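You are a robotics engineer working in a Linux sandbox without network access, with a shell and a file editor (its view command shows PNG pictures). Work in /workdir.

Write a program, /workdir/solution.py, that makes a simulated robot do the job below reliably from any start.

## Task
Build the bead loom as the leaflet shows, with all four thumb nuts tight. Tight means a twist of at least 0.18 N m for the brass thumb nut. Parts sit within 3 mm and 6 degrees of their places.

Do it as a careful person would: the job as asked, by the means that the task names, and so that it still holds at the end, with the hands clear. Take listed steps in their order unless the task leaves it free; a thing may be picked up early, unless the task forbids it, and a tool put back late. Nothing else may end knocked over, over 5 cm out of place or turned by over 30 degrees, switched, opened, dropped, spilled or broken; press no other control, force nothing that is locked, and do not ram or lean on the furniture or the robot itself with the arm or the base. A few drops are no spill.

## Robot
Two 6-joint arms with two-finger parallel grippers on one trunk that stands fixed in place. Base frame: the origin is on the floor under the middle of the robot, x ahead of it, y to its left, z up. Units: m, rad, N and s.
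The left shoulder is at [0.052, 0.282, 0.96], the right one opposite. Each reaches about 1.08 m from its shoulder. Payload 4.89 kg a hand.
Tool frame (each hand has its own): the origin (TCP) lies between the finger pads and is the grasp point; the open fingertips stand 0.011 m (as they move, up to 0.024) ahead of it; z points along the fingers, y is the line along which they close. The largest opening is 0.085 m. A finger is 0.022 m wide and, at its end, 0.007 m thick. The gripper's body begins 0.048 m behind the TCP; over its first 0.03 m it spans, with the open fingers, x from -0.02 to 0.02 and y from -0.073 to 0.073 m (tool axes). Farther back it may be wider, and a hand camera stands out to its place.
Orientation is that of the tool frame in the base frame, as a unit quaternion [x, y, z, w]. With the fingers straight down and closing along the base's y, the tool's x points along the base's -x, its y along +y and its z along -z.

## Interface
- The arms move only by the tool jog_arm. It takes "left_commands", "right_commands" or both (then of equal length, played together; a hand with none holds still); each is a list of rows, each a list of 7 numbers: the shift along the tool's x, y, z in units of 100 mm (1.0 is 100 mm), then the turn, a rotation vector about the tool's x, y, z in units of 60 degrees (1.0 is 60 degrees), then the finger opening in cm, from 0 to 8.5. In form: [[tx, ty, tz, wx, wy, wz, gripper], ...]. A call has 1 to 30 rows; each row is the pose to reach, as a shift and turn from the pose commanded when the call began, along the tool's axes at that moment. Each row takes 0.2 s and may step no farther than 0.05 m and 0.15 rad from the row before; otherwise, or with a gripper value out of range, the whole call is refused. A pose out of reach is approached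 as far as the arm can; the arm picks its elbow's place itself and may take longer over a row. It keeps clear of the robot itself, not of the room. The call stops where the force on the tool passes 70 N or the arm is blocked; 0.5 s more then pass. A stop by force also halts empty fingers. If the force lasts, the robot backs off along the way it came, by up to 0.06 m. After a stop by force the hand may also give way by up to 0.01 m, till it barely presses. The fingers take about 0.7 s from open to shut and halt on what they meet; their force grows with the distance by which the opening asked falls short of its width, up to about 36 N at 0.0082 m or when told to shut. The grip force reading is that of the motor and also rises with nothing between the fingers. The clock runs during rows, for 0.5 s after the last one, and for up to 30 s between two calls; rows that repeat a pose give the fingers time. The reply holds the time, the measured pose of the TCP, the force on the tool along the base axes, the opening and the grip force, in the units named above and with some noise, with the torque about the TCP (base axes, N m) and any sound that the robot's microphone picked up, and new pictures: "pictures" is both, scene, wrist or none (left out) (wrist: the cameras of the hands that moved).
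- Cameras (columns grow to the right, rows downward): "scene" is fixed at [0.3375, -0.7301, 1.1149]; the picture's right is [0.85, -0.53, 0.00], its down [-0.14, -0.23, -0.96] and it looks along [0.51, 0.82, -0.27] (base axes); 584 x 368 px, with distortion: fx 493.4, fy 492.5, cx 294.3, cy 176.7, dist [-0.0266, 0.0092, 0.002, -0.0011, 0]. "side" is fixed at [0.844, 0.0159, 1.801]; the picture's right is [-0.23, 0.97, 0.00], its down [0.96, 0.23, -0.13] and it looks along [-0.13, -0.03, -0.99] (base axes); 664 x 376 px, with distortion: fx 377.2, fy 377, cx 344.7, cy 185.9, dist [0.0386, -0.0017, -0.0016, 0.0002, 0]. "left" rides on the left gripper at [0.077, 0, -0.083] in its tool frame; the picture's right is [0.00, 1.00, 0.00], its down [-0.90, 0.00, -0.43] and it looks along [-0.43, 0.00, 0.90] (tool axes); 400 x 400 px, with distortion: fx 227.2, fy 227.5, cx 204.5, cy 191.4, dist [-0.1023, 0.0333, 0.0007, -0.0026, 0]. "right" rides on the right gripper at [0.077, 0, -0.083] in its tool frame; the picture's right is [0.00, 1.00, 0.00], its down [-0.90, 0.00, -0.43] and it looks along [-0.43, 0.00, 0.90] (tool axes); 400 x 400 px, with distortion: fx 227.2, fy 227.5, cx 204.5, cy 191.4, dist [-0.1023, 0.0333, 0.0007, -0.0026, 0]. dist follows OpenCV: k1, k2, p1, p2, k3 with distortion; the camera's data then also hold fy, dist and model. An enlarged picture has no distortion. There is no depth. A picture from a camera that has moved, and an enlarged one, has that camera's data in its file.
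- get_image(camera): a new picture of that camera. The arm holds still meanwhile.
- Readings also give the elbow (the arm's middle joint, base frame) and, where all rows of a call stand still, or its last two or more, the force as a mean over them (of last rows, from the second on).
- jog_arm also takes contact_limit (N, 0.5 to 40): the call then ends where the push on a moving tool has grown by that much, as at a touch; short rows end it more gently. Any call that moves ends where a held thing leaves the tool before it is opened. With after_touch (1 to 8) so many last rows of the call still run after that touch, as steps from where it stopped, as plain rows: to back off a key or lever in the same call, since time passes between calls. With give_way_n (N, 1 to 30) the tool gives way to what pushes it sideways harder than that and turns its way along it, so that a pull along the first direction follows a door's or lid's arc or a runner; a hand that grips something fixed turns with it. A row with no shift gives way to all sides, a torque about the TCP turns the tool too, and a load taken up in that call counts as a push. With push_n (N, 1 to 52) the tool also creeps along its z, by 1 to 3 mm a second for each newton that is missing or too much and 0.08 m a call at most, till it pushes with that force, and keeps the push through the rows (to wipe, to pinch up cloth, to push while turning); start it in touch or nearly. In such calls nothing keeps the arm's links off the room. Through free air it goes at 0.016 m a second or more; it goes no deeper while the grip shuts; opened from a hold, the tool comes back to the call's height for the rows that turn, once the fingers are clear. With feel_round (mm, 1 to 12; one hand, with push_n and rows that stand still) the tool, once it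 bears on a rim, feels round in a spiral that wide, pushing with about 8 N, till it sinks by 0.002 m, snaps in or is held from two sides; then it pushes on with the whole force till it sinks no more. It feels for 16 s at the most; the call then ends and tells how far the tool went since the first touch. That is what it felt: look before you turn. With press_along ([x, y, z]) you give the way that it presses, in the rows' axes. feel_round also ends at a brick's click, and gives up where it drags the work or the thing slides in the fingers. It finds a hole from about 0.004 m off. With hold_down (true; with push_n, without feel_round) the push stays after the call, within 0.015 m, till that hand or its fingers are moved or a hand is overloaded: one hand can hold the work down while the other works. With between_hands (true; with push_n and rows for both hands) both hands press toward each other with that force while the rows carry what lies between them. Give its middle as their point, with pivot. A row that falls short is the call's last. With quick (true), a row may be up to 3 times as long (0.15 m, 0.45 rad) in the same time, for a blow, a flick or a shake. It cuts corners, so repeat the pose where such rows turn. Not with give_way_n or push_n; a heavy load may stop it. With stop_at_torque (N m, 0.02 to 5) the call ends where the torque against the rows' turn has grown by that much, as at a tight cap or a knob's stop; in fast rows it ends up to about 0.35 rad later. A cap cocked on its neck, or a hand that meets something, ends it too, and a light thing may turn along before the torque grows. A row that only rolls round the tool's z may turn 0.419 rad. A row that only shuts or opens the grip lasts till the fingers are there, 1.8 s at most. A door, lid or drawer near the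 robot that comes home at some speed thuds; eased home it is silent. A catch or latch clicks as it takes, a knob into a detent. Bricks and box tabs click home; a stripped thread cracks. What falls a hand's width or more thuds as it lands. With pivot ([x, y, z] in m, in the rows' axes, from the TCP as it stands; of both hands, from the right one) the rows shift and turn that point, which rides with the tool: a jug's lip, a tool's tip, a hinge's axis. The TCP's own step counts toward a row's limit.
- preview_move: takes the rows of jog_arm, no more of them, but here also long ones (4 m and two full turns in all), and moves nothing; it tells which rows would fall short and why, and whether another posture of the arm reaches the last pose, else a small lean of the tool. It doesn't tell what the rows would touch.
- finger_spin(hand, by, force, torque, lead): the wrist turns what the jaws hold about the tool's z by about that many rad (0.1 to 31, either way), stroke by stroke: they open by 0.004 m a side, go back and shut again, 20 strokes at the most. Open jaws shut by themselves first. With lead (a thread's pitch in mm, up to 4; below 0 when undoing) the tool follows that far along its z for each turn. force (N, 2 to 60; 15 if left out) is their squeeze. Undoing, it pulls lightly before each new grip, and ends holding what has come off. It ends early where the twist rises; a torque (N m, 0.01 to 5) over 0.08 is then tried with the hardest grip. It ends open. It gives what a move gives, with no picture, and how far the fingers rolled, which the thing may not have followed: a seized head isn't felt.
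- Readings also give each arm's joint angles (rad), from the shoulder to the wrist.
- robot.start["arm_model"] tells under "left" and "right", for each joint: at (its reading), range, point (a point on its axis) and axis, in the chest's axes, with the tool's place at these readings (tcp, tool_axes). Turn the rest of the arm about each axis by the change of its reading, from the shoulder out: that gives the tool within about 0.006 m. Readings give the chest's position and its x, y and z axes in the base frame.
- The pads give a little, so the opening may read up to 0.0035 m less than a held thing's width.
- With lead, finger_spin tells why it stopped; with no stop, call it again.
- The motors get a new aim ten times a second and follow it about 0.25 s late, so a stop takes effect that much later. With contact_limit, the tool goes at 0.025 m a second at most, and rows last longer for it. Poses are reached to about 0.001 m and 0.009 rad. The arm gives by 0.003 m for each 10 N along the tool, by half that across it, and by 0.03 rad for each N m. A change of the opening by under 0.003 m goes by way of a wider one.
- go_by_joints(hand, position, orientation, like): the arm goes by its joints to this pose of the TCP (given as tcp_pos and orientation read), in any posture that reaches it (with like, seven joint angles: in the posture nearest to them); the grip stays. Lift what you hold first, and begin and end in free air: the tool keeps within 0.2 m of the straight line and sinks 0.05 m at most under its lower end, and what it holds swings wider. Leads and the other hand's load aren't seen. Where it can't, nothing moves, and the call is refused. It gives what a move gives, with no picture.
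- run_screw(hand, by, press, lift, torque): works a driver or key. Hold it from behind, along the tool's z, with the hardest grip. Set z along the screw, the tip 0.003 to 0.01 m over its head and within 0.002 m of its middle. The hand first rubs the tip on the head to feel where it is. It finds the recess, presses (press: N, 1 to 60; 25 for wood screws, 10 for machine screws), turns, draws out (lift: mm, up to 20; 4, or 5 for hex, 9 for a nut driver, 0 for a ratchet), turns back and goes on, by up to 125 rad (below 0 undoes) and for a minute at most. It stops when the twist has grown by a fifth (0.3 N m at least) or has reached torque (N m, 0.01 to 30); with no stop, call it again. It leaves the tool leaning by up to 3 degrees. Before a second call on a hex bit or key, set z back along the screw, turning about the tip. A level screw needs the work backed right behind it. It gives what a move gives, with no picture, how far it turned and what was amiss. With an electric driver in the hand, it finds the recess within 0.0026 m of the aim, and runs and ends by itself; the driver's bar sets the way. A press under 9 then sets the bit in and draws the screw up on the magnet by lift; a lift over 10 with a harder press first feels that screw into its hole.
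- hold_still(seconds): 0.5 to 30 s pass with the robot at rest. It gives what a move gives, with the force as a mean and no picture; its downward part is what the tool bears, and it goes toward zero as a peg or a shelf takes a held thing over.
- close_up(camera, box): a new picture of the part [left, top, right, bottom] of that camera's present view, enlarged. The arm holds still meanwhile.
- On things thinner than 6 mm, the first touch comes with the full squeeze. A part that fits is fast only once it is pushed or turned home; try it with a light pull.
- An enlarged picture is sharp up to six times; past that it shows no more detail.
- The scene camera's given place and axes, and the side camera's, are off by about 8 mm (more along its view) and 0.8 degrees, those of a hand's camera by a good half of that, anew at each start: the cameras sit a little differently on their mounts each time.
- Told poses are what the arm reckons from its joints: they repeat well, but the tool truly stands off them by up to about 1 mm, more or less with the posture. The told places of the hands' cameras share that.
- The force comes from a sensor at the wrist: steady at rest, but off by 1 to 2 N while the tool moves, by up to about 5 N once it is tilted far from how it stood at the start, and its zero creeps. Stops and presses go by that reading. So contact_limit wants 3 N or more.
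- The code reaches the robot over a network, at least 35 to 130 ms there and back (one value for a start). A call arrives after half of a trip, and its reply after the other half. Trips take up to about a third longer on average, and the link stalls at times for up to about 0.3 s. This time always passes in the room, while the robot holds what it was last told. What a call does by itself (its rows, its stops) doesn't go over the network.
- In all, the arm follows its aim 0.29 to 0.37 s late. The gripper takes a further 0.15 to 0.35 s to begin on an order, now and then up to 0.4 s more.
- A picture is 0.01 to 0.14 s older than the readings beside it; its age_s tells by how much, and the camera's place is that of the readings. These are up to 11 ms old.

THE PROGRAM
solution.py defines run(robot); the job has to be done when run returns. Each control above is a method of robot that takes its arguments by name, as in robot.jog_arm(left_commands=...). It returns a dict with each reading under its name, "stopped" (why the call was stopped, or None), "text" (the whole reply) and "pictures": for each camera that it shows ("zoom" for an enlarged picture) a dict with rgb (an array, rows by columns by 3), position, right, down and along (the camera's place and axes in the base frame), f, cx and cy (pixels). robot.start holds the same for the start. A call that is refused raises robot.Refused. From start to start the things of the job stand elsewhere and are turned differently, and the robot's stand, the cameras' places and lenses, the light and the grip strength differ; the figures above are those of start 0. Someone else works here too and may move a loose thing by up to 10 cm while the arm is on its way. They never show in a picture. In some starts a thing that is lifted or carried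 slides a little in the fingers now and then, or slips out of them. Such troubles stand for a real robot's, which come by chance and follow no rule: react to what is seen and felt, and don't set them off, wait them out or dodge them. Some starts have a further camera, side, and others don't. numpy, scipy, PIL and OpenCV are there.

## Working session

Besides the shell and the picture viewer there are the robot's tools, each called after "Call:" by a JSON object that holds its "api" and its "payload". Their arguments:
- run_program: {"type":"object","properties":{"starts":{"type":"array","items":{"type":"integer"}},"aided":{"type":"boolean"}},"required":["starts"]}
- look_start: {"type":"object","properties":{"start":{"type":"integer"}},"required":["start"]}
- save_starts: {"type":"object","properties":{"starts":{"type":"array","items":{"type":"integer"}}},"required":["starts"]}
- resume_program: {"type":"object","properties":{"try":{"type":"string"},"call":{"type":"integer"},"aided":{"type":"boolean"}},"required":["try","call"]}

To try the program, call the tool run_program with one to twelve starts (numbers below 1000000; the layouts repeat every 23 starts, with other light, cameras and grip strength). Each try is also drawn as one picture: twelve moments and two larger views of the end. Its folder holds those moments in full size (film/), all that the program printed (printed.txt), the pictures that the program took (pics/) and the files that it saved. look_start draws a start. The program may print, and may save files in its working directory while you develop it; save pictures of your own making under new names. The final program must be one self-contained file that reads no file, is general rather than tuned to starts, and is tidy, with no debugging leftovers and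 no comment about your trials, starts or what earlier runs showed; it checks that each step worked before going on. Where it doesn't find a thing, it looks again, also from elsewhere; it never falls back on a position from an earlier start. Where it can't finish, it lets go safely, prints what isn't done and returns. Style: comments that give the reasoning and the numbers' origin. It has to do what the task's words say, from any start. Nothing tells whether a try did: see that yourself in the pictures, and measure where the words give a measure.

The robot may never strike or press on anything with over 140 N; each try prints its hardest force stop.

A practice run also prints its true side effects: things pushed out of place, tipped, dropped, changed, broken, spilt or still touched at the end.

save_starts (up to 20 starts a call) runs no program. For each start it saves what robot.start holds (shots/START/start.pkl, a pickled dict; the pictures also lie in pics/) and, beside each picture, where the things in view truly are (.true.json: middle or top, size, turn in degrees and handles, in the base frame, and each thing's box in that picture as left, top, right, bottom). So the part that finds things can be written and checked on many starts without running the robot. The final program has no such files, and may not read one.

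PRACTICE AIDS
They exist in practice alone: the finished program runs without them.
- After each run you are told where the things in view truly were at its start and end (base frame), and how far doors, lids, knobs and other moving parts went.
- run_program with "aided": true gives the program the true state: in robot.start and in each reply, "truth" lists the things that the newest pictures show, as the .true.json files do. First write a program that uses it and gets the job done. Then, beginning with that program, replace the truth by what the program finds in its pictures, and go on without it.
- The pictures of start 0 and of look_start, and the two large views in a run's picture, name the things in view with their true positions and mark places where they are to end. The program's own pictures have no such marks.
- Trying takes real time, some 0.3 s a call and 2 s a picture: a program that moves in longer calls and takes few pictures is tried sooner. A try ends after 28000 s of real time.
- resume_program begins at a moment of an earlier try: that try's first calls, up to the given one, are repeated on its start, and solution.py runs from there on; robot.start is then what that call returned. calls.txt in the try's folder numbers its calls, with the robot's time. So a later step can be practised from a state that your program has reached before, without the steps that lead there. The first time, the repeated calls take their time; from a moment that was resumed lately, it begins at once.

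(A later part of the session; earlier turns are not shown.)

```bash
cd /workdir; cat src/d_search.py src/f_arm.py
```

```text
# ---------------------------------------------------------------- finding things
class Plan:
    """A plan view: a grid about the origin of a level frame, filled in from pictures."""

    def __init__(self, frame, half_size, cell):
        self.frame, self.cell = frame, cell
        x, y = np.meshgrid(*(np.arange(-half, half + cell / 2, cell) for half in half_size))
        self.points = apply(frame, np.stack([x, y, 0 * x], axis=-1))

    def gather(self, views, pictures, masks, height):
        """The mean of what the pictures show this high above each cell."""
        total, count = 0, 0
        for view, picture, mask in zip(views, pictures, masks):
            pixels = view.project(self.points + np.multiply.outer(height, Z))
            total, count = total + view.sample(picture * mask, pixels), count + view.sample(mask, pixels)
        return total / np.maximum(count, 1)

    def rectangles(self, image, size, halo, count, allowed=1):
        """Scores and frames of the rectangles that best fill with the image and have none around them."""
        half = np.array(size) / 2
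        ticks = np.arange(-(reach := int(np.hypot(*(half + halo)) / self.cell)), reach + 1) * self.cell
        offsets = np.stack([*np.meshgrid(ticks, ticks), np.zeros((len(ticks),) * 2)], axis=-1)
        yaws = np.linspace(0, np.pi, 4 * int(0.4 * half[0] / self.cell) if size[0] > size[1] else 1, False)
        scores = []
        for yaw in yaws:
            outside = (np.abs(offsets @ turn(yaw * Z))[..., :2] - half).max(axis=2)
            inner, ring = np.clip(0.5 - outside / self.cell, 0, 1), (outside > self.cell / 2) & (outside < halo)
            kernel = np.float32(inner / inner.sum() - ring / ring.sum())
            scores.append(cv2.filter2D(image, -1, kernel, borderType=cv2.BORDER_REPLICATE))
        score, best = np.max(scores, axis=0) * allowed, np.argmax(scores, axis=0)
        found = []
        for _ in range(count):
            cell = np.unravel_index(score.argmax(), score.shape)
            frame = pose(self.points[cell], self.frame[:3, :3] @ turn(yaws[best[cell]] * Z))
            found.append((score[cell], frame))
            score[(np.abs(apply(inverse(frame), self.points)[..., :2]) < half + halo).all(axis=2)] = 0
        return found


def find_board(views, heights):
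    """The board, with its x pointing away from the robot, from the patch of felt; None if there is none."""
    plan, masks = Plan(shift(x=0.6), (0.7, 1.1), 0.01), [view.uncovered([]) for view in views]
    felt = [np.clip((view.blueness - np.percentile(view.blueness, 20) - 0.3) / 0.15, 0, 1) for view in views]
    options = []
    for height in heights:
        (score, frame), = plan.rectangles(plan.gather(views, felt, masks, height), (0.703, 0.314), 0.04, 1)
        options.append((score, shift(z=height) @ frame @ spin(Z, np.pi / 2)))
    score, frame = max(options, key=lambda option: option[0])
    board = Thing(BOARD, frame if frame[:2, 0] @ frame[:2, 3] > 0 else frame @ spin(Z, np.pi))
    board.support = score
    return board if score > 0.15 else None


# How a part can lie: its roll about its length, the outline and the height of its top, and the height of
# its origin (mm; for rails and bars between lying in the rack and lying on the felt).
STANCES = {
    BASE: [(0, (280, 114), PLATE, 0)],
    SIDE: [(0, (260, 16), 48, 25), (np.pi / 2, (260, 50), 16, 8)],
    DISH: [(0, (110, 56), 12, 9)],
    RAIL: [(0, (260, 16), 14, 9)],
    ROLLER: [(0, (92, 17), 17, 14)],
    COIL: [(0, (60, 13), 17, 14)],
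    NUT: [(0, (23, 23), 11, 7)],
}
RACKED = {RAIL: 12 * MM, ROLLER: 16 * MM, COIL: 16 * MM}  # height of the middle when in the rack
FREE = np.array([8 * MM, 8 * MM, 8 * MM, 0.2, 0.2, 0.1])
LEVEL = FREE * [1, 1, 0, 0, 0, 1]
LEANS = {NUT: (0.35, 0.7, 1.05), DISH: (0.2,)}  # tilts to try for what may lean on the board's edge


def tidy_axes(shape, axes):
    """Of the orientations that look alike, the one with z most nearly up and, for a nut, x level."""
    if shape in (ROLLER, COIL):
        across = unit(np.cross(Z, axes[:, 0]))
        return np.column_stack([axes[:, 0], across, np.cross(axes[:, 0], across)])
    if shape in (RAIL, NUT) and axes[2, 2] < 0:
        axes = axes @ turn(np.pi * X)
    if shape is NUT and axes[2, 2] < 0.9999:
        across = unit(np.cross(Z, axes[:, 2]))
        return np.column_stack([across, np.cross(axes[:, 2], across), axes[:, 2]])
    return axes


def levelled(axes):
    """The nearest orientation in which a part lies on one of its long faces."""
    return turn_between(max((*axes.T[1:], *-axes.T[1:]), key=lambda axis: axis[2]), Z) @ axes


class Bench:
    """The board and what is fixed about it."""

    def __init__(self, frame):
        self.frame = frame
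        self.board, self.racks, self.table = (Thing(shape, frame) for shape in (BOARD, RACKS, TABLE))
        self.leaflet = Thing(LEAFLET, frame @ shift(0.18, 0, TABLE.high[2]) @ spin(Y, np.radians(30)))
        self.fixed = [self.board, self.racks, self.table, self.leaflet]

    def ground(self, points):
        """Height of what lies under points: the felt, or the table 10 mm lower."""
        inside = (np.abs(apply(inverse(self.frame), points)[..., :2]) < BOARD.high[:2]).all(axis=-1)
        return self.frame[2, 3] + np.where(inside, 0.0, TABLE.high[2])

    def on_table(self, points):
        """The table ends 45 mm before the board and 215 mm beside it; the leaflet stands 20 mm behind it."""
        x, y, _ = np.moveaxis(apply(inverse(self.frame), points), -1, 0)
        return (x > -0.21) & ((x < 0.175) | (np.abs(y) > 0.3)) & (np.abs(y) < 0.54)

    def rest(self, shape, frame):
        """The frame raised or lowered until the part stands on the felt, the table or its rack."""
        skin = apply(frame, shape.skin)
        lowest = skin[skin[:, 2] < skin[:, 2].min() + MM].mean(axis=0)
        frame = shift(z=self.ground(lowest) - skin[:, 2].min() + max(shape.low[2], 0)) @ frame
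        if shape in RACKED and self.racks.distance(apply(frame, shape.skin)).min() < -MM:
            frame[2, 3] = self.frame[2, 3] + RACKED[shape]
        return frame

    def refine(self, thing, views, others):
        """The best fit near a guess: resting level, unless a tilted or raised pose suits the pictures better."""
        shape = thing.shape
        probes = apply(thing.frame, np.outer((-0.7, 0, 0.7), shape.high[0] * X))
        views = [view for view in views if view.shows(probes, []).any()]
        if not views:
            return Thing(shape, thing.frame)

        def attempt(frame, freedom, reaches):
            trial = Thing(shape, frame)
            fit(trial, views, freedom, reaches, [self.board, *others])
            return Thing(shape, pose(trial.position, tidy_axes(shape, trial.frame[:3, :3])), trial.support)

        def rested(trial, freedom):
            """Slide it along the line of sight, which a single picture fixes least, to its resting height."""
            sight = unit(np.mean([unit(view.eye - trial.position) for view in views], axis=0))
            rise = self.rest(shape, trial.frame)[2, 3] - trial.position[2]
            return attempt(pose(sight * rise / sight[2]) @ trial.frame, freedom, (2, 1.2, 0.8))

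        level = levelled(thing.frame[:3, :3]) if shape is not NUT else self.frame[:3, :3]
        best = flat = rested(attempt(self.rest(shape, pose(thing.position, level)), LEVEL, (7, 2)), LEVEL)
        ground = self.ground(apply(flat.frame, shape.corners + 3 * MM * np.sign(shape.corners)))
        if np.ptp(ground) == 0 and flat.room([self.racks, *others]) > 3 * MM:
            return flat  # it has nothing to lean on
        if flat.room([self.board]) < -1.5 * MM:
            flat.support *= 0.7  # there is no room for it to lie flat beside the board
        starts = [thing.frame]
        for angle, way in itertools.product(LEANS.get(shape, ()) if flat.support < 0.75 else (), (X, Y, -X, -Y)):
            axes = tidy_axes(shape, turn(angle * self.frame[:3, :3] @ way) @ flat.frame[:3, :3])
            starts.append(self.rest(shape, pose(flat.position, axes)))
        for frame in starts:
            trial = attempt(frame, FREE, (3, 3, 2, 1, 0.8))
            slope = np.linalg.norm(turn_vector(trial.frame[:3, :3] @ levelled(trial.frame[:3, :3]).T))
            raised = trial.position[2] - self.rest(shape, trial.frame)[2, 3]
            if slope > (0.17 if shape is NUT else 0.08) and raised < 6 * MM:
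                trial = rested(trial, FREE * [1, 1, 0.03, 1, 1, 1])
            elif raised < 6 * MM:
                continue
            if trial.support > max(best.support, flat.support + 0.06):
                best = trial
        return best

    def search(self, shape, count, views, others):
        """Up to `count` parts of one shape, besides the other things, on the board or the table round it."""
        plan = Plan(self.frame, (0.3, 0.56), 3 * MM)
        x, y, _ = apply(inverse(self.frame), plan.points).transpose(2, 0, 1)
        allowed = self.on_table(plan.points)
        border = np.abs(np.maximum(np.abs(x) - 0.161, np.abs(y) - 0.356)) < 6 * MM  # the board's wooden frame
        pictures = [view.materials[shape.material] for view in views]
        masks = [view.uncovered(others) for view in views]
        floor, guesses = self.ground(plan.points) - self.frame[2, 3], []
        for roll, size, top, height in STANCES[shape]:
            image = plan.gather(views, pictures, masks, floor + top * MM) * ~(border & (shape.material == "wood"))
            for score, frame in plan.rectangles(image, np.array(size) * MM, 12 * MM, count + 2, allowed):
                frame[2, 3] = self.ground(frame[:3, 3]) + height * MM
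                guesses += [(score, Thing(shape, frame @ spin(X, angle))) for angle in sorted({roll, -roll})]
        rated = []
        for score, guess in guesses:
            if score > 0.2:
                thing = self.refine(guess, views, others)
                rated.append((thing.support * np.sqrt(score * stands_out(thing, views, others)), thing))
        found = []
        for rating, thing in sorted(rated, key=lambda pair: -pair[0]):
            skin = apply(thing.frame, shape.skin)
            if rating > 0.2 and all((other.distance(skin) < MM).mean() < 0.1 for other in others + found):
                found.append(thing)
        return found[:count]


def stands_out(thing, views, others):
    """By how much the part's material is likelier just inside its outline than just outside."""
    values = [np.zeros((2, 5))]
    for view in views:
        points, _, outward = thing.shape.edges_from(apply(inverse(thing.frame), view.eye))
        world = apply(thing.frame, points)
        seen = outward.any(axis=1) & view.shows(world, [thing, *view.hands, *others])
        if seen.any():
            step = outward[seen] @ thing.frame[:3, :3].T
            pixels = view.project(np.stack([world[seen] - 3 * MM * step, world[seen] + 4 * MM * step]))
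            materials = ("steel", "wood") if thing.shape is COIL else (thing.shape.material,)
            values.append(view.sample(sum(view.materials[name] for name in materials), pixels))
    return max(0.0, np.hstack(values).mean(axis=1) @ (1, -0.5))


# ---------------------------------------------------------------- arms
DOWN = pose(axes=np.diag([-1.0, 1.0, -1.0]))  # fingers down, the hand camera toward the robot
OPEN = 85 * MM
ROLL_LIMIT = 2.95  # the last joint ends at 3.05 rad


class Trouble(Exception):
    """A step did not go as planned; the job looks again and makes a new attempt."""


def yaw_and_lean(tool):
    """Split a tool pose into a yaw about the vertical and a lean of the fingers that turns along with it."""
    lean = turn_between(-Z, tool[:3, 2])
    yaw = heading(-lean.T @ tool[:3, 0])
    return yaw, turn(-yaw * Z) @ turn_vector(lean)


class Arm:
    """One arm. Rows count from the commanded pose, which the robot never tells, so `aim` keeps track of it."""

    def __init__(self, robot, readings, name):
        self.robot, self.readings, self.name = robot, readings, name
        model = robot.start["arm_model"][name]
        points, axes = np.array(model["point"]), np.array(model["axis"])
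        hinge, wrist = axes[1], axes[5] * ((points[6] - points[5]) @ axes[5])
        self.shoulder = np.array(robot.start["chest position"]) + points[0]
        self.span = sum(np.linalg.norm(np.cross(points[b] - points[a], hinge)) for a, b in ((1, 3), (3, 4)))
        self.offset = (points[5] - points[0]) @ hinge
        self.wrist_link = np.linalg.norm(wrist)
        self.tool_length = np.linalg.norm(model["tcp"] - points[5] - wrist)
        self.home = pose(self.shoulder + (0.4, 0, 0.05)) @ DOWN  # folded up, clear of the other arm's reach
        self.aim, self.opening = self.tool, OPEN
        self.camera = Camera()
        self.first_view = View(robot.start["pictures"][name], self.camera, [self.hand])
        self.mount = inverse(self.tool) @ self.first_view.told
        self.pads = self.first_view, Thing(make_pads(self.width), self.tool)
        find_pads(*self.pads)

    @property
    def tool(self):
        return pose(self.read("tcp_pos"), Rotation.from_quat(self.read("orientation")).as_matrix())

    @property
    def width(self):
        return float(self.read("grip_width"))

    @property
    def hand(self):
        return Thing(make_hand(round(self.width / MM)), self.tool)

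    def read(self, key):
        return np.array(self.readings[f"{self.name}_{key}"])

    def call(self, control, **arguments):
        try:
            reply = control(**arguments)
        except self.robot.Refused as refusal:
            raise Trouble(f"the robot refused a call ({refusal})") from None
        self.readings.update(reply)
        return reply

    def posture(self, tool):
        """Spare reach, roll of the last joint and nearness to the wrist's singularity at a tool pose."""
        fingers = tool[:3, 2]
        wrist = tool[:3, 3] - self.tool_length * fingers - self.shoulder
        bearing = heading(wrist) - np.arcsin(np.clip(self.offset / np.hypot(*wrist[:2]), -1, 1))
        hinge = np.array([-np.sin(bearing), np.cos(bearing), 0])
        link = unit(np.cross(fingers, hinge))
        stretch = np.linalg.norm(np.cross(wrist - self.wrist_link * link, hinge))
        roll = np.arctan2(np.cross(link, tool[:3, 0]) @ fingers, -link @ tool[:3, 0])
        return min(self.span - stretch, stretch - 0.25), roll, abs(fingers @ hinge)

    def spare(self, *tools):
        """The least spare reach over some tool poses; below 0 where a joint does not allow one."""
        postures = [self.posture(tool) for tool in tools]
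        return min(reach if abs(roll) < ROLL_LIMIT and sideways < 0.9 else -1 for reach, roll, sideways in postures)

    def rolled(self, tool, roll):
        """The tool pose turned about its fingers until the last joint stands at this angle."""
        return tool @ spin(Z, self.posture(tool)[1] - roll)

    def route(self, start, goal, step):
        """Poses along a straight line, gently started and ended, rolling the way that the joint allows."""
        (yaw, lean), (end_yaw, end_lean) = yaw_and_lean(start), yaw_and_lean(goal)
        way = goal[:3, 3] - start[:3, 3]
        nearest = (end_yaw - yaw + np.pi) % (2 * np.pi) - np.pi
        options = []
        for sweep in (nearest, nearest - np.copysign(2 * np.pi, nearest)):
            rows = max(np.linalg.norm(way) / step, (abs(sweep) + np.linalg.norm(end_lean - lean)) / 0.14)
            count = int(np.ceil(1.25 * rows + 1e-6))
            t = np.arange(1, count + 1) / count
            poses = [pose(start[:3, 3] + s * way, turn((yaw + s * sweep) * Z) @ turn(lean + s * (end_lean - lean)))
                     @ DOWN for s in t - 0.25 * np.sin(2 * np.pi * t) / (2 * np.pi)]
            rolls = np.unwrap([self.posture(p)[1] for p in (start, *poses)])
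            options.append((max(np.abs(rolls).max(), ROLL_LIMIT + 0.08), poses))
        return min(options, key=lambda option: option[0])[1]

    def play(self, poses, openings=None, **options):
        """Send up to 30 tool poses as one call. Returns why the arm stopped early, or None."""
        openings = [self.opening] * len(poses) if openings is None else openings
        start, rows, rotation = self.aim, [], np.zeros(3)
        for target, opening in zip(poses, openings):
            step = inverse(start) @ target
            short = turn_vector(step)  # past half a turn, the long way round is the one that follows on
            rotation = min(short, short - 2 * np.pi * unit(short), key=lambda v: np.linalg.norm(v - rotation))
            rows.append([*map(float, step[:3, 3] / 0.1), *map(float, rotation / (np.pi / 3)), float(opening * 100)])
        stopped = self.call(self.robot.jog_arm, **{f"{self.name}_commands": rows}, **options)["stopped"]
        self.aim, self.opening = poses[-1], openings[-1]
        if "push_n" in options or (stopped and "contact_limit" in options):
            # The aim stays on the line of the rows or of the push, as far along as the tool got.
            way = Z if "push_n" in options else unit((self.aim - start)[:3, 3])
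            self.aim = pose(way * ((self.tool - self.aim)[:3, 3] @ way)) @ self.aim
        elif stopped:
            self.aim = self.tool
        return stopped

    def move(self, *goals, opening=None, step=0.045):
        """Go through poses in free air, pausing at each so that no corner is cut."""
        self.opening = self.opening if opening is None else opening
        poses, start = [], self.aim
        for goal in goals:
            if not np.allclose(goal, start, atol=1e-5):
                poses += [*self.route(start, goal, step), goal]
            start = goal
        for first in range(0, len(poses), 30):
            if stopped := self.play(poses[first:first + 30]):
                raise Trouble(f"the {self.name} arm was stopped ({stopped})")
        error = inverse(self.aim) @ self.tool
        if np.linalg.norm(error[:3, 3]) > 8 * MM:
            self.aim = self.tool
            raise Trouble(f"the {self.name} arm did not arrive")
        if poses:  # the joints land up to 1 mm off, at random; a running mean of the readings keeps the aim true
            self.aim = self.aim @ pose(0.2 * error[:3, 3], turn(0.2 * turn_vector(error)))

    def grip(self, opening):
        """Open or shut the fingers where the hand stands. Returns the width that they reach."""
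        self.play([self.aim], [opening])
        return self.width

    def feel(self, goal, step, limit=4):
        """Creep straight toward a pose until the tool touches something. Returns the distance that is left.

        The arm stops 0.3 s late and gives 0.3 mm a newton, so each mm of `step` adds 5 N to the touch.
        """
        way = (goal - self.aim)[:3, 3]
        count = min(int(np.linalg.norm(way) / step) + 1, 30)
        self.play([pose(-way * k / count) @ goal for k in reversed(range(count))], contact_limit=limit)
        return float((goal - self.aim)[:3, 3] @ unit(way))

    def look(self, target=None, radius=0.0, others=()):
        """A picture from the hand's camera; given a point, an enlarged one of what lies within a radius of it."""
        if target is None:
            picture = self.call(self.robot.get_image, camera=self.name)["pictures"][self.name]
        else:
            view = copy.copy(self.first_view)
            view.told = self.tool @ self.mount
            half = min(radius * view.focal[0] / np.linalg.norm(target - view.eye), view.size.min() / 2 - 1)
            middle = np.clip(view.project(target), half, view.size - half)
            box = [round(value) for value in (*(middle - half), *(middle + half))]
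            picture = self.call(self.robot.close_up, camera=self.name, box=box)["pictures"]["zoom"]
        return View(picture, self.camera, [self.hand, *others])

    def viewpoint(self, target, distance, yaw, slant):
        """The tool pose in reach that comes nearest to seeing a point from this distance, yaw and slant."""
        options = itertools.product((0, 0.15, 0.3, 0.45, 0.6), (0, 0.3, -0.3, 0.6, -0.6, 0.9, -0.9), (1, 0.85, 1.2))
        for more, aside, scale in sorted(options, key=lambda o: o[0] + 0.4 * abs(o[1]) + abs(o[2] - 1)):
            sight = spin(Z, yaw + aside) @ spin(Y, -slant - more) @ pose(axes=np.column_stack([Y, X, -Z]))
            tool = pose(target) @ sight @ shift(z=-distance * scale) @ inverse(self.mount)
            if self.spare(tool) > 0.012 and tool[2, 3] > target[2] + 0.135:
                return tool
        return None
```

```bash
cd /workdir; cat src/g_plan.py
```

```text
# ---------------------------------------------------------------- planning
# How a part is gripped from above, in mm: its width between the pads, then the choices, the preferred one
# first: the openings, the offsets along its length, and how far the fingertips reach below its middle.
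GRASPS = {
    DISH: (56, (75, 67), (0, 15, -15, 28, -28), (6, 3)),
    SIDE: (16, (40, 27), (0, 12, -12, 25, -25), (0, -10)),
    RAIL: (16, (36, 27), (0, 12, -12, 25, -25), (2.5,)),
    ROLLER: (21.6, (40, 32), (0, 8, -8), (7,)),
    COIL: (12.8, (32, 24), (0, 8, -8), (5, 3.5)),
    NUT: (25.6, (42, 35), (0,), (2,)),
}
LYING_SIDE = (50, (66, 58), (45, -45, 60, -60), (4, -3.5))  # off its middle, which the other hand needs
RELEASE = 10 * MM  # how much the fingers open to let go
TRAVEL = 97 * MM  # above the felt: 8 mm over a nut on the finished loom
NO_PLAN = (np.inf, None)

# The tool's pose on the part, the part's width there, the opening to approach with, and a cost.
Grip = namedtuple("Grip", "frame width opening cost")
# An arm's tool poses for taking a part and for setting it down.
Transfer = namedtuple("Transfer", "arm part grip pick drop")


def by_cost(options):
    return sorted(options, key=lambda option: option[0])


@lru_cache(maxsize=None)
def grips(shape, lying=False):
    """The ways to hold a part, the best first. A lean about the closing axis gains reach or room."""
    found = []
    for lean in (0,) if lying else (0, 0.15, -0.15, 0.3, -0.3, 0.45, -0.45):
        if shape is BASE:  # by a stud, with the pads facing the middle, so that they bear its weight squarely
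            width, openings = 6, (30,)
            spots = [(0, shift(x * MM, y * MM, 38 * MM) @ spin(Z, heading((x, y)) + np.pi / 2 + flip))
                     for (x, y), flip in itertools.product(STUDS, (0, np.pi))]
        else:
            width, openings, offsets, depths = LYING_SIDE if lying else GRASPS[shape]
            turns = [spin(X, -np.pi / 2) @ flip for flip in likenesses(shape)] if lying else [np.eye(4)]
            spots = [(0.01 * abs(offset) + 0.4 * rank, turned @ shift(offset * MM, 0, -depth * MM))
                     for turned in turns for offset in offsets for rank, depth in enumerate(depths)]
        for (cost, spot), (rank, opening) in itertools.product(spots, enumerate(openings)):
            frame = spot @ spin(Y, lean) @ DOWN @ shift(z=-fingertip(width * MM))
            found.append(Grip(frame, width * MM, opening * MM, cost + 0.3 * rank + abs(lean)))
    return sorted(found, key=lambda grip: grip.cost)


@lru_cache(maxsize=None)
def likenesses(shape):
    """The turns that leave a part looking the same."""
    count = {NUT: 24, BASE: 1}.get(shape, 2)
    rolls = (0, 0.25, -0.25) if shape in (ROLLER, COIL) else (0,)
    return [spin(Z, 2 * np.pi * k / count) @ spin(X, roll) for k in range(count) for roll in rolls]


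def motion(shape, old, new):
    """The motion that takes a part from one pose to another, without a turn about an axis that it is round about."""
    axis = {NUT: 2, ROLLER: 0, COIL: 0}.get(shape)
    if axis is None:
        return new @ inverse(old)
    before, after = old[:3, axis], new[:3, axis]
    return pose(new[:3, 3], turn_between(before, after * np.sign(before @ after))) @ pose(-old[:3, 3])


def tilt(frame):
    return angle_between(frame[:3, 2], Z)


class Site:
    """What is known of the work place, and the plans that follow from it."""

    def __init__(self, bench, arms):
        self.bench, self.arms = bench, arms
        self.base, self.filled, self.loose = None, (), []

    @property
    def loom(self):
        return Thing(make_loom(self.filled), self.base.frame)

    def slot(self, index):
        return self.base.frame @ PLACES[index].frame

    def unfill(self, index):
        self.filled = tuple(other for other in self.filled if other != index)

    def things(self, without=None):
        """All that is in the way, but for one part."""
        loom = [] if without is self.base else [self.loom]
        return [*self.bench.fixed, *loom, *(part for part in self.loose if part is not without)]

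    def raised(self, tool, shape=None, grip=None):
        """The tool pose raised, where needed, until the fingertips and a held part are at travel height."""
        lowest = apply(tool, fingertip(0) * Z)[2]
        if shape is not None:
            lowest = min(lowest, apply(tool @ inverse(grip.frame), shape.corners)[:, 2].min())
        return shift(z=max(0, self.bench.frame[2, 3] + TRAVEL - lowest)) @ tool

    def best_tool(self, arm, part, frame, grip, opening, bound=np.inf):
        """Cost and pose of the best way for an arm to have this grip on a part that stands at `frame`."""
        shape, options = part.shape, []
        for likeness in likenesses(shape):
            tool = frame @ likeness @ grip.frame
            lean = angle_between(tool[:3, 2], -Z)
            spare = arm.spare(tool, self.raised(tool, *(() if shape is BASE else (shape, grip))))
            if spare > 2 * MM and lean < 0.8:
                options.append((2 * lean ** 2 + max(0, 0.6 - spare / 0.02) + 0.1 * abs(arm.posture(tool)[1]), tool))
        best, others = (bound, None), self.things(without=part)
        for cost, tool in by_cost(options):
            if cost >= best[0]:
                break
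            shut, opened = (Thing(make_hand(round(width / MM)), tool) for width in (grip.width, opening))
            # Shut fingers reach lower, and may come nearer: that touch is from above, where it is felt in time.
            if shut.room(others, 2 * MM) > 1.4 * MM:
                room = opened.room([*others, Thing(shape, tool @ inverse(grip.frame))], 4 * MM)
                cost += 1 - room / (4 * MM)
                if room > 1.4 * MM and cost < best[0]:
                    best = (cost, tool)
        return best if best[1] is not None else NO_PLAN

    def plan(self, part, goal, bound=np.inf, arms=None, upright=False):
        """Cost and details of the best transfer of a part to a goal, if there is one that costs less than `bound`."""
        best = (bound, None)
        for grip, arm in itertools.product(grips(part.shape), arms or self.arms):
            left = best[0] - grip.cost
            if left <= 0:
                break
            if upright and angle_between(grip.frame[:3, 2], -Z) > 0.01:
                continue
            cost, pick = self.best_tool(arm, part, part.frame, grip, grip.opening, left)
            if pick is not None:
                more, drop = self.best_tool(arm, part, goal, grip, grip.width + RELEASE, left - cost)
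                if drop is not None:
                    best = (grip.cost + cost + more, Transfer(arm, part, grip, pick, drop))
        return best if best[1] is not None else NO_PLAN

    def plan_fitting(self, part, index, bound=np.inf):
        """A nut is screwed on by rolling the tool, so it must lie flat and be held along its axis."""
        if tilt(part.frame) > (0.1 if part.shape is NUT else 0.6):
            return NO_PLAN
        return self.plan(part, self.slot(index), bound, upright=part.shape is NUT)

    def free_spots(self, part, near, reserved=()):
        """Level places on the felt or on the table beside it with room for the fingers round a part, nearest first."""
        shape, bench = part.shape, self.bench
        others = [thing for thing in (*self.things(without=part), *reserved) if thing not in (bench.board, bench.table)]
        crowd = cKDTree(np.concatenate([apply(thing.frame, thing.shape.skin)[:, :2] for thing in others]))
        # The fingers need 22 mm at the middle of its long sides, or all round a nut; 10 mm do elsewhere.
        probes = shape.skin[shape.skin[:, 2] == shape.high[2]]
        needed = np.where(np.abs(probes[:, 0]) < 25 * MM, 22 * MM, 10 * MM)
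        cells = itertools.product(np.arange(-0.14, 0.11, 0.01), np.arange(-0.5, 0.51, 0.02), (0, np.pi / 2))
        frames = [bench.frame @ shift(x, y) @ spin(Z, yaw) for x, y, yaw in cells if yaw == 0 or shape is not NUT]
        for frame in sorted(frames, key=lambda frame: np.linalg.norm(frame[:3, 3] - near)):
            outline = apply(frame, shape.corners + 8 * MM * np.sign(shape.corners))
            ground = bench.ground(outline)
            if np.ptp(ground) == 0 and bench.on_table(outline).all():
                if (crowd.query(apply(frame, probes)[:, :2], distance_upper_bound=0.03)[0] > needed).all():
                    yield at_height(frame, ground[0] - shape.low[2])

    def can_take(self, part):
        return any(self.best_tool(arm, part, part.frame, grip, grip.opening)[1] is not None
                   for grip, arm in itertools.product(grips(part.shape), self.arms))

    def plan_parking(self, part, index=None, reserved=()):
        """A transfer to a free spot; with `index`, to one from which the part can then go into that place."""
        for spot in self.free_spots(part, part.position, reserved) if self.can_take(part) else ():
            if index is not None:
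                actual, part.frame = part.frame, spot
                onward = self.plan_fitting(part, index, bound=3)[1]
                part.frame = actual
                if onward is None:
                    continue
            if transfer := self.plan(part, spot, bound=4)[1]:
                return transfer
        return None

    def plan_drop(self, held, goals):
        """The tool pose that sets down a held part at the first of the goals that its arm and grip allow."""
        for goal in goals:
            drop = self.best_tool(held.arm, held.part, goal, held.grip, held.grip.width + RELEASE)[1]
            if drop is not None:
                return drop
        return None

    def plan_hand_over(self, part):
        """For a side that lies flat: the giver's transfer to a pose in the air, and the taker's from there.

        No single hand can stand it up: the one that spans its height has a finger under it when it is upright.
        So it is rolled by 45 degrees, and the two hands meet on it, each leaning toward its own shoulder.
        """
        best, upright = NO_PLAN, grips(SIDE)[0]
        meetings = [(apply(self.bench.frame, (-0.1, y, 0.14)), aside, flip) for y in np.arange(-0.3, 0.31, 0.1)
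                    for aside in (0, 0.35, -0.35) for flip in likenesses(SIDE)]
        for (giver, taker), first in itertools.product((self.arms, self.arms[::-1]), grips(SIDE, lying=True)):
            cost, pick = self.best_tool(giver, part, part.frame, first, first.opening)
            for point, aside, flip in meetings if first.cost + cost < best[0] else ():
                # The taker grips 20 mm to the other side of the middle, which leaves 25 mm between the hands.
                second = upright._replace(frame=shift(-20 * MM * np.sign(first.frame[0, 3])) @ flip @ upright.frame)
                toward = turn(aside * Z) @ unit(np.cross(Z, point)) * np.sign(taker.shoulder[1])
                top, face = unit(Z + toward), unit(Z - toward)
                meeting = pose(point, np.column_stack([np.cross(face, top), face, top]))
                give, take = meeting @ first.frame, meeting @ second.frame
                blind = take[:3, 0] @ (give - take)[:3, 3] > 0  # the giver's hand is before the taker's camera
                total = (first.cost + cost + abs(point[1]) + 0.5 * abs(aside) + 0.3 * blind
                         + 0.2 * (abs(giver.posture(give)[1]) + abs(taker.posture(take)[1])))
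                if total < best[0] and min(giver.spare(give), taker.spare(take)) > 0.01:
                    best = (total, (Transfer(giver, part, first, pick, give), Transfer(taker, part, second, take, None)))
        return best[1]

    def sweep(self, goal):
        """The room that the base takes on its way to a goal."""
        start, yaw = self.base.frame, turn_vector(goal @ inverse(self.base.frame))[2]
        return [Thing(BASE, pose((1 - t) * start[:3, 3] + t * goal[:3, 3], turn(t * yaw * Z) @ start[:3, :3]))
                for t in (1, 0.5, 0.1)]

    def blockers(self, goal):
        sweep = self.sweep(goal)
        return [part for part in self.loose if part.room(sweep) < 10 * MM]

    def best_stand(self):
        """Where the base should stand, so that for each part one arm reaches both it and the far studs from above.

        The studs take a side with the TCP 143 mm over the felt; the racks leave room from y = -22 to 34 mm.
        """
        def shortfall(arm, point):
            return max(0, 0.6 - arm.posture(pose(point) @ DOWN)[0] / 0.01)

        def strain(frame):
            rows = [apply(frame, (0, y * MM, 0.143)) for y in (-40, 40)]
            at_loom = np.array([max(shortfall(arm, row) for row in rows) for arm in self.arms])
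            return 0.5 * (at_parts + at_loom).min(axis=1).sum()

        at_parts = np.array([[shortfall(arm, part.position + 0.12 * Z) for arm in self.arms] for part in self.loose])
        along = np.sign(self.base.frame[:3, 0] @ self.bench.frame[:3, 1]) * np.pi / 2
        best = (strain(self.base.frame), None)
        for x, y in itertools.product(np.arange(-0.105, 0.07, 0.01), np.arange(-0.022, 0.035, 0.014)):
            goal = self.bench.frame @ shift(x, y) @ spin(Z, along)
            cost = 1 + strain(goal) + 3 * gap(self.base.frame, goal)[0] + 5 * abs(y)
            if cost < best[0]:
                best = min(best, (cost + 0.4 * len(self.blockers(goal)), goal), key=lambda option: option[0])
        return best[1]
```

```bash
cd /workdir; sed -n 1,250p src/h_job.py
```

```text
# ---------------------------------------------------------------- the job
# For each half of the board: the point looked at, the camera's distance, its yaw and its slant.
VIEWPOINTS = [((-0.02, 0.36), 0.33, 0.0, 0.35), ((0.0, 0.24), 0.3, 0.8, 0.25), ((-0.02, 0.19), 0.33, 0.0, 0.35),
              ((-0.02, 0.02), 0.33, 0.0, 0.35), ((0.0, 0.1), 0.3, -1.0, 0.3)]
TABLE_HEIGHTS = np.arange(0.69, 0.82, 0.015)
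ZOOM = {NUT: 0.04, ROLLER: 0.07, COIL: 0.07, DISH: 0.085}  # radius of the enlarged picture of a part
SEATED = 2.3 * MM  # half of the 5 mm by which a rail stands high when it hangs on the studs' shoulders
PITCH = 1 * MM
STROKE = 5.7  # rad: the last joint's travel from +2.85 to -2.85
TIGHT = 0.27  # N m: half as much again as is asked for
TROUBLES = 14  # attempts that may go wrong before the job is given up


class Job:
    def __init__(self, robot):
        readings = dict(robot.start)
        self.robot, self.arms = robot, [Arm(robot, readings, name) for name in ("left", "right")]
        self.site, self.surveys, self.tight = None, 0, set()
        self.held = {}  # for each arm that holds a part, its transfer

    # ------------------------------------------------------------ looking
    def find_bench(self):
        """Find the board roughly in the first pictures, then survey it and fit it with the cameras' mounts."""
        hands = [arm.hand for arm in self.arms]
        views = [View(picture, None, hands) for picture in self.robot.start["pictures"].values()]
        board = find_board(views, TABLE_HEIGHTS)
        for bearing, arm in itertools.product((0.0, 0.6, 1.2), self.arms):
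            yaw = bearing * np.sign(arm.shoulder[1])
            tool = arm.viewpoint(at_height(spin(Z, yaw) @ shift(0.75), 0.75)[:3, 3], 0.55, yaw, 0.5)
            if board is None and tool is not None:
                self.make_way(arm)
                arm.move(tool)
                views.append(arm.look())
                board = find_board(views, TABLE_HEIGHTS)
        if board is None:
            raise Trouble("the board was not found")
        views = self.survey(board.frame)
        board = find_board(views, TABLE_HEIGHTS) or board
        frames = []
        for arm in self.arms:
            if own := [view for view in views if view.camera is arm.camera]:
                fit(board, own, FREE * [3, 3, 3, 0, 0, 0.5], (20, 16, 10, 5, 3), pads=arm.pads)
                arm.camera.learn_felt(own)
                frames.append(board.frame)
        if board.support < 0.4:
            raise Trouble("the board's edges were not found")
        self.site = Site(Bench(pose(np.mean(frames, axis=0)[:3, 3], board.frame[:3, :3])), self.arms)
        return views

    def survey(self, board):
        """Pictures of the whole board. Each survey looks from other angles, in case of glare or a hidden part."""
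        twist = (0, 0.35, -0.35)[self.surveys % 3]
        self.surveys += 1
        views = []
        for side in (1, -1):
            arm = max(self.arms, key=lambda arm: arm.posture(board @ shift(0, 0.3 * side, 0.15) @ DOWN)[0])
            self.make_way(arm)
            for (x, y), distance, yaw, slant in VIEWPOINTS:
                tool = arm.viewpoint(apply(board, (x, y * side, 0)), distance,
                                     heading(board[:, 0]) + side * (yaw + twist), slant + abs(twist) / 3)
                if tool is not None:
                    arm.move(self.raised(arm), tool)
                    views.append(arm.look())
        return views

    def take_stock(self, views):
        """Find the base and every part that is not yet in the loom, looking again while some are missing."""
        site = self.site
        for attempt in range(3):
            if attempt or not views:
                views = [*views, *self.survey(site.bench.frame)]
            site.loose = []
            if not self.find_base(views):
                continue
            shape = PLACES[min(len(site.filled), len(PLACES) - 1)].shape
            for index in self.open_places(shape):  # a part that slips out over its place can drop into it
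                if self.sits_in(index, views) > 0.45:
                    site.filled += (index,)
            for shape in (SIDE, DISH, RAIL, ROLLER, COIL, NUT):
                if count := len(self.open_places(shape)):
                    site.loose += site.bench.search(shape, count, views, [site.loom, *site.loose])
            if len(site.loose) + len(site.filled) == len(PLACES):
                return
        if site.base is None:
            raise Trouble("the base was not found")

    def find_base(self, views):
        site = self.site
        if site.base is not None and self.refit_loom(views) > 0.55:
            return True
        for base in site.bench.search(BASE, 1, views, []):
            if site.base is not None and base.frame[:3, 0] @ site.base.frame[:3, 0] < 0:
                base.frame = base.frame @ spin(Z, np.pi)
            site.base = base
            return self.refit_loom(views) > 0.4
        return False

    def refit_loom(self, views, others=()):
        """Follow the loom, which is light and shifts by a mm or two as it is worked on. Returns the support."""
        loom = self.site.loom
        fit(loom, views, LEVEL / 2, (5, 1.5, 1, 0.6), [*others, *self.site.loose])
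        if loom.support > 0.4:
            self.site.base.frame = loom.frame
        return loom.support

    def open_places(self, shape):
        return [index for index, place in enumerate(PLACES) if place.shape is shape and index not in self.site.filled]

    def sits_in(self, index, views):
        """How well, from 0 to 1, the pictures show a part in this place; a nut may stand anywhere on its stud."""
        site, shape = self.site, PLACES[index].shape
        part, others = Thing(shape, site.slot(index)), [site.loom]
        freedom = np.array([2, 2, 4 if shape is NUT else 1.5, 0, 0, 20]) * MM
        fit(part, views, freedom, (3, 1.5, 1, 0.6), others)
        return part.support * np.sqrt(stands_out(part, views, others))

    # ------------------------------------------------------------ moving
    def raised(self, arm, tool=None):
        """A tool pose, or the present one, raised to travel height with whatever the arm holds."""
        tool, held = arm.aim if tool is None else tool, self.held.get(arm)
        if self.site is None:
            return tool
        return self.site.raised(tool, *((held.part.shape, held.grip) if held else ()))

    def travel(self, arm, goal, opening=None):
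        self.make_way(arm)
        arm.move(self.raised(arm), self.raised(arm, goal), goal, opening=opening)

    def send_home(self, arm):
        if gap(arm.aim, arm.home)[0] > 0.01:
            arm.move(self.raised(arm), arm.home)

    def make_way(self, arm):
        self.send_home(self.arms[arm is self.arms[0]])

    def check_hold(self, arm):
        held = self.held[arm]
        if abs(arm.width - held.grip.width) > 2.5 * MM:
            raise Trouble(f"the {held.part.shape.name} is not between the fingers")

    def take(self, transfer, pick):
        """Feel the last way to a part and grip it."""
        arm, part, grip = transfer[:3]
        if arm.feel(pick, 4 * MM) > 2.5 * MM:
            raise Trouble(f"the fingers touched something on their way to the {part.shape.name}")
        if abs(arm.grip(0) - grip.width) > 2.5 * MM:
            arm.grip(grip.opening)
            raise Trouble(f"the fingers did not close squarely on the {part.shape.name}")
        x, _, z = (inverse(pick) @ arm.tool)[:3, 3]  # the pads centre the part only along the closing axis
        self.held[arm] = transfer._replace(grip=grip._replace(frame=grip.frame @ shift(x, 0, z)))

    def sight(self, arm, part):
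        """Look at a part from where the hand stands above it. Returns the pose that it is seen at."""
        site, shape = self.site, part.shape
        view = arm.look(part.position, ZOOM[shape]) if shape in ZOOM else arm.look()
        seen = site.bench.refine(part, [view], [thing for thing in site.things(part) if thing not in site.bench.fixed])
        if seen.support < 0.35:
            raise Trouble(f"the {shape.name} is not where it was expected")
        return seen.frame

    def fetch(self, transfer):
        """Look at a part from just above, take it and lift it clear. False if it lies otherwise than planned for."""
        arm, part, grip, pick, _ = transfer
        top = apply(part.frame, part.shape.corners)[:, 2].max()
        depth = (top - apply(pick, fingertip(grip.opening) * Z)[2]) / -pick[2, 2]
        self.travel(arm, pick @ shift(z=-depth - 20 * MM), grip.opening)
        expected, part.frame = part.frame, self.sight(arm, part)
        change = motion(part.shape, expected, part.frame)
        distance, angle = gap(expected, change @ expected)
        if distance > 6 * MM or angle > 0.1:
            return False
        arm.move(change @ pick @ shift(z=-depth - 5 * MM))
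        self.take(transfer, change @ pick)
        arm.move(shift(z=12 * MM) @ arm.aim, step=0.008)  # slowly, off its pegs or out of its cradle
        self.check_hold(arm)
        return True

    def see_held(self, arm, view, others=()):
        """Where a held part is: as it was gripped, unless the picture shows that it slid or swung between the pads."""
        held, trials = self.held[arm], []
        for freedom, reaches in (((2, 0.7, 0.3, 0, 2, 8), (3, 1.5, 1, 0.6)), ((8, 0.7, 8, 0, 150, 8), (10, 4, 2, 1, 0.6))):
            part = Thing(held.part.shape, arm.tool @ inverse(held.grip.frame))
            fit(part, [view], np.kron(np.eye(2), arm.tool[:3, :3]) * freedom * MM, reaches, others)
            trials.append(part)
        part = trials[bool(trials[1].support > trials[0].support + 0.12)]
        if part.support < 0.3:
            raise Trouble(f"the {part.shape.name} has shifted in the fingers")
        return part

    def let_go(self, arm):
        """Open a little, draw the fingers back along themselves and rise to travel height."""
        self.held.pop(arm, None)
        if arm.opening < arm.width - 2 * MM:
            arm.grip(min(arm.width + RELEASE, OPEN))
        clear = arm.aim @ shift(z=-0.025)
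        arm.move(clear, self.raised(arm, clear))

    def set_down(self, arm, drop):
        """Put what an arm holds on a level spot."""
        _, part, grip, _, _ = self.held[arm]
        if part.shape is BASE:  # it hangs by one stud, so it is kept low all the way
            arm.move(at_height(drop, arm.aim[2, 3]), step=0.02)
        else:
            self.travel(arm, self.raised(arm, drop))
        if arm.feel(shift(z=6 * MM) @ drop, 5 * MM) < MM:
            arm.feel(shift(z=-4 * MM) @ drop, 2 * MM)
        self.let_go(arm)
        frame = drop @ inverse(grip.frame)
        part.frame = pose(frame[:3, 3], tidy_axes(part.shape, frame[:3, :3]))
        part.frame = self.sight(arm, part)

    def relocate(self, transfer):
        if self.fetch(transfer):
            self.set_down(transfer.arm, transfer.drop)

    def stand_up(self, giving, taking, index):
        """Pass a side that lies flat from one hand to the other, then fit it or set it down upright."""
        if not self.fetch(giving):
            return
        giver, taker, site = giving.arm, taking.arm, self.site
        self.travel(giver, giving.drop)
        taker.move(taking.pick @ shift(z=-0.12), taking.pick @ shift(z=-0.045), opening=taking.grip.opening)
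        side = self.see_held(giver, taker.look(others=[giver.hand]))
        pick = side.frame @ taking.grip.frame
        taker.move(pick @ shift(z=-0.03))
        self.take(taking, pick)
        del self.held[giver]
        giver.grip(giving.grip.opening)
        giver.move(giver.aim @ shift(z=-0.06))
        self.send_home(giver)
        self.check_hold(taker)
        drop = site.plan_drop(taking, [site.slot(index)])
        if drop is None:
            self.put_aside(taker)
        else:
            self.insert(taking._replace(drop=drop), index)

    def put_aside(self, arm):
        """Set down a held part on a free spot nearby, or else where it was taken from."""
        held = self.held[arm]
        arm.move(*([] if held.part.shape is BASE else [self.raised(arm)]), step=0.015)
        drop = self.site.plan_drop(held, self.site.free_spots(held.part, arm.aim[:3, 3]))
        self.set_down(arm, held.pick if drop is None else drop)

    # ------------------------------------------------------------ fitting
    def align(self, arm, on_base):
        """The tool pose that brings the held part to this pose on the base.
```

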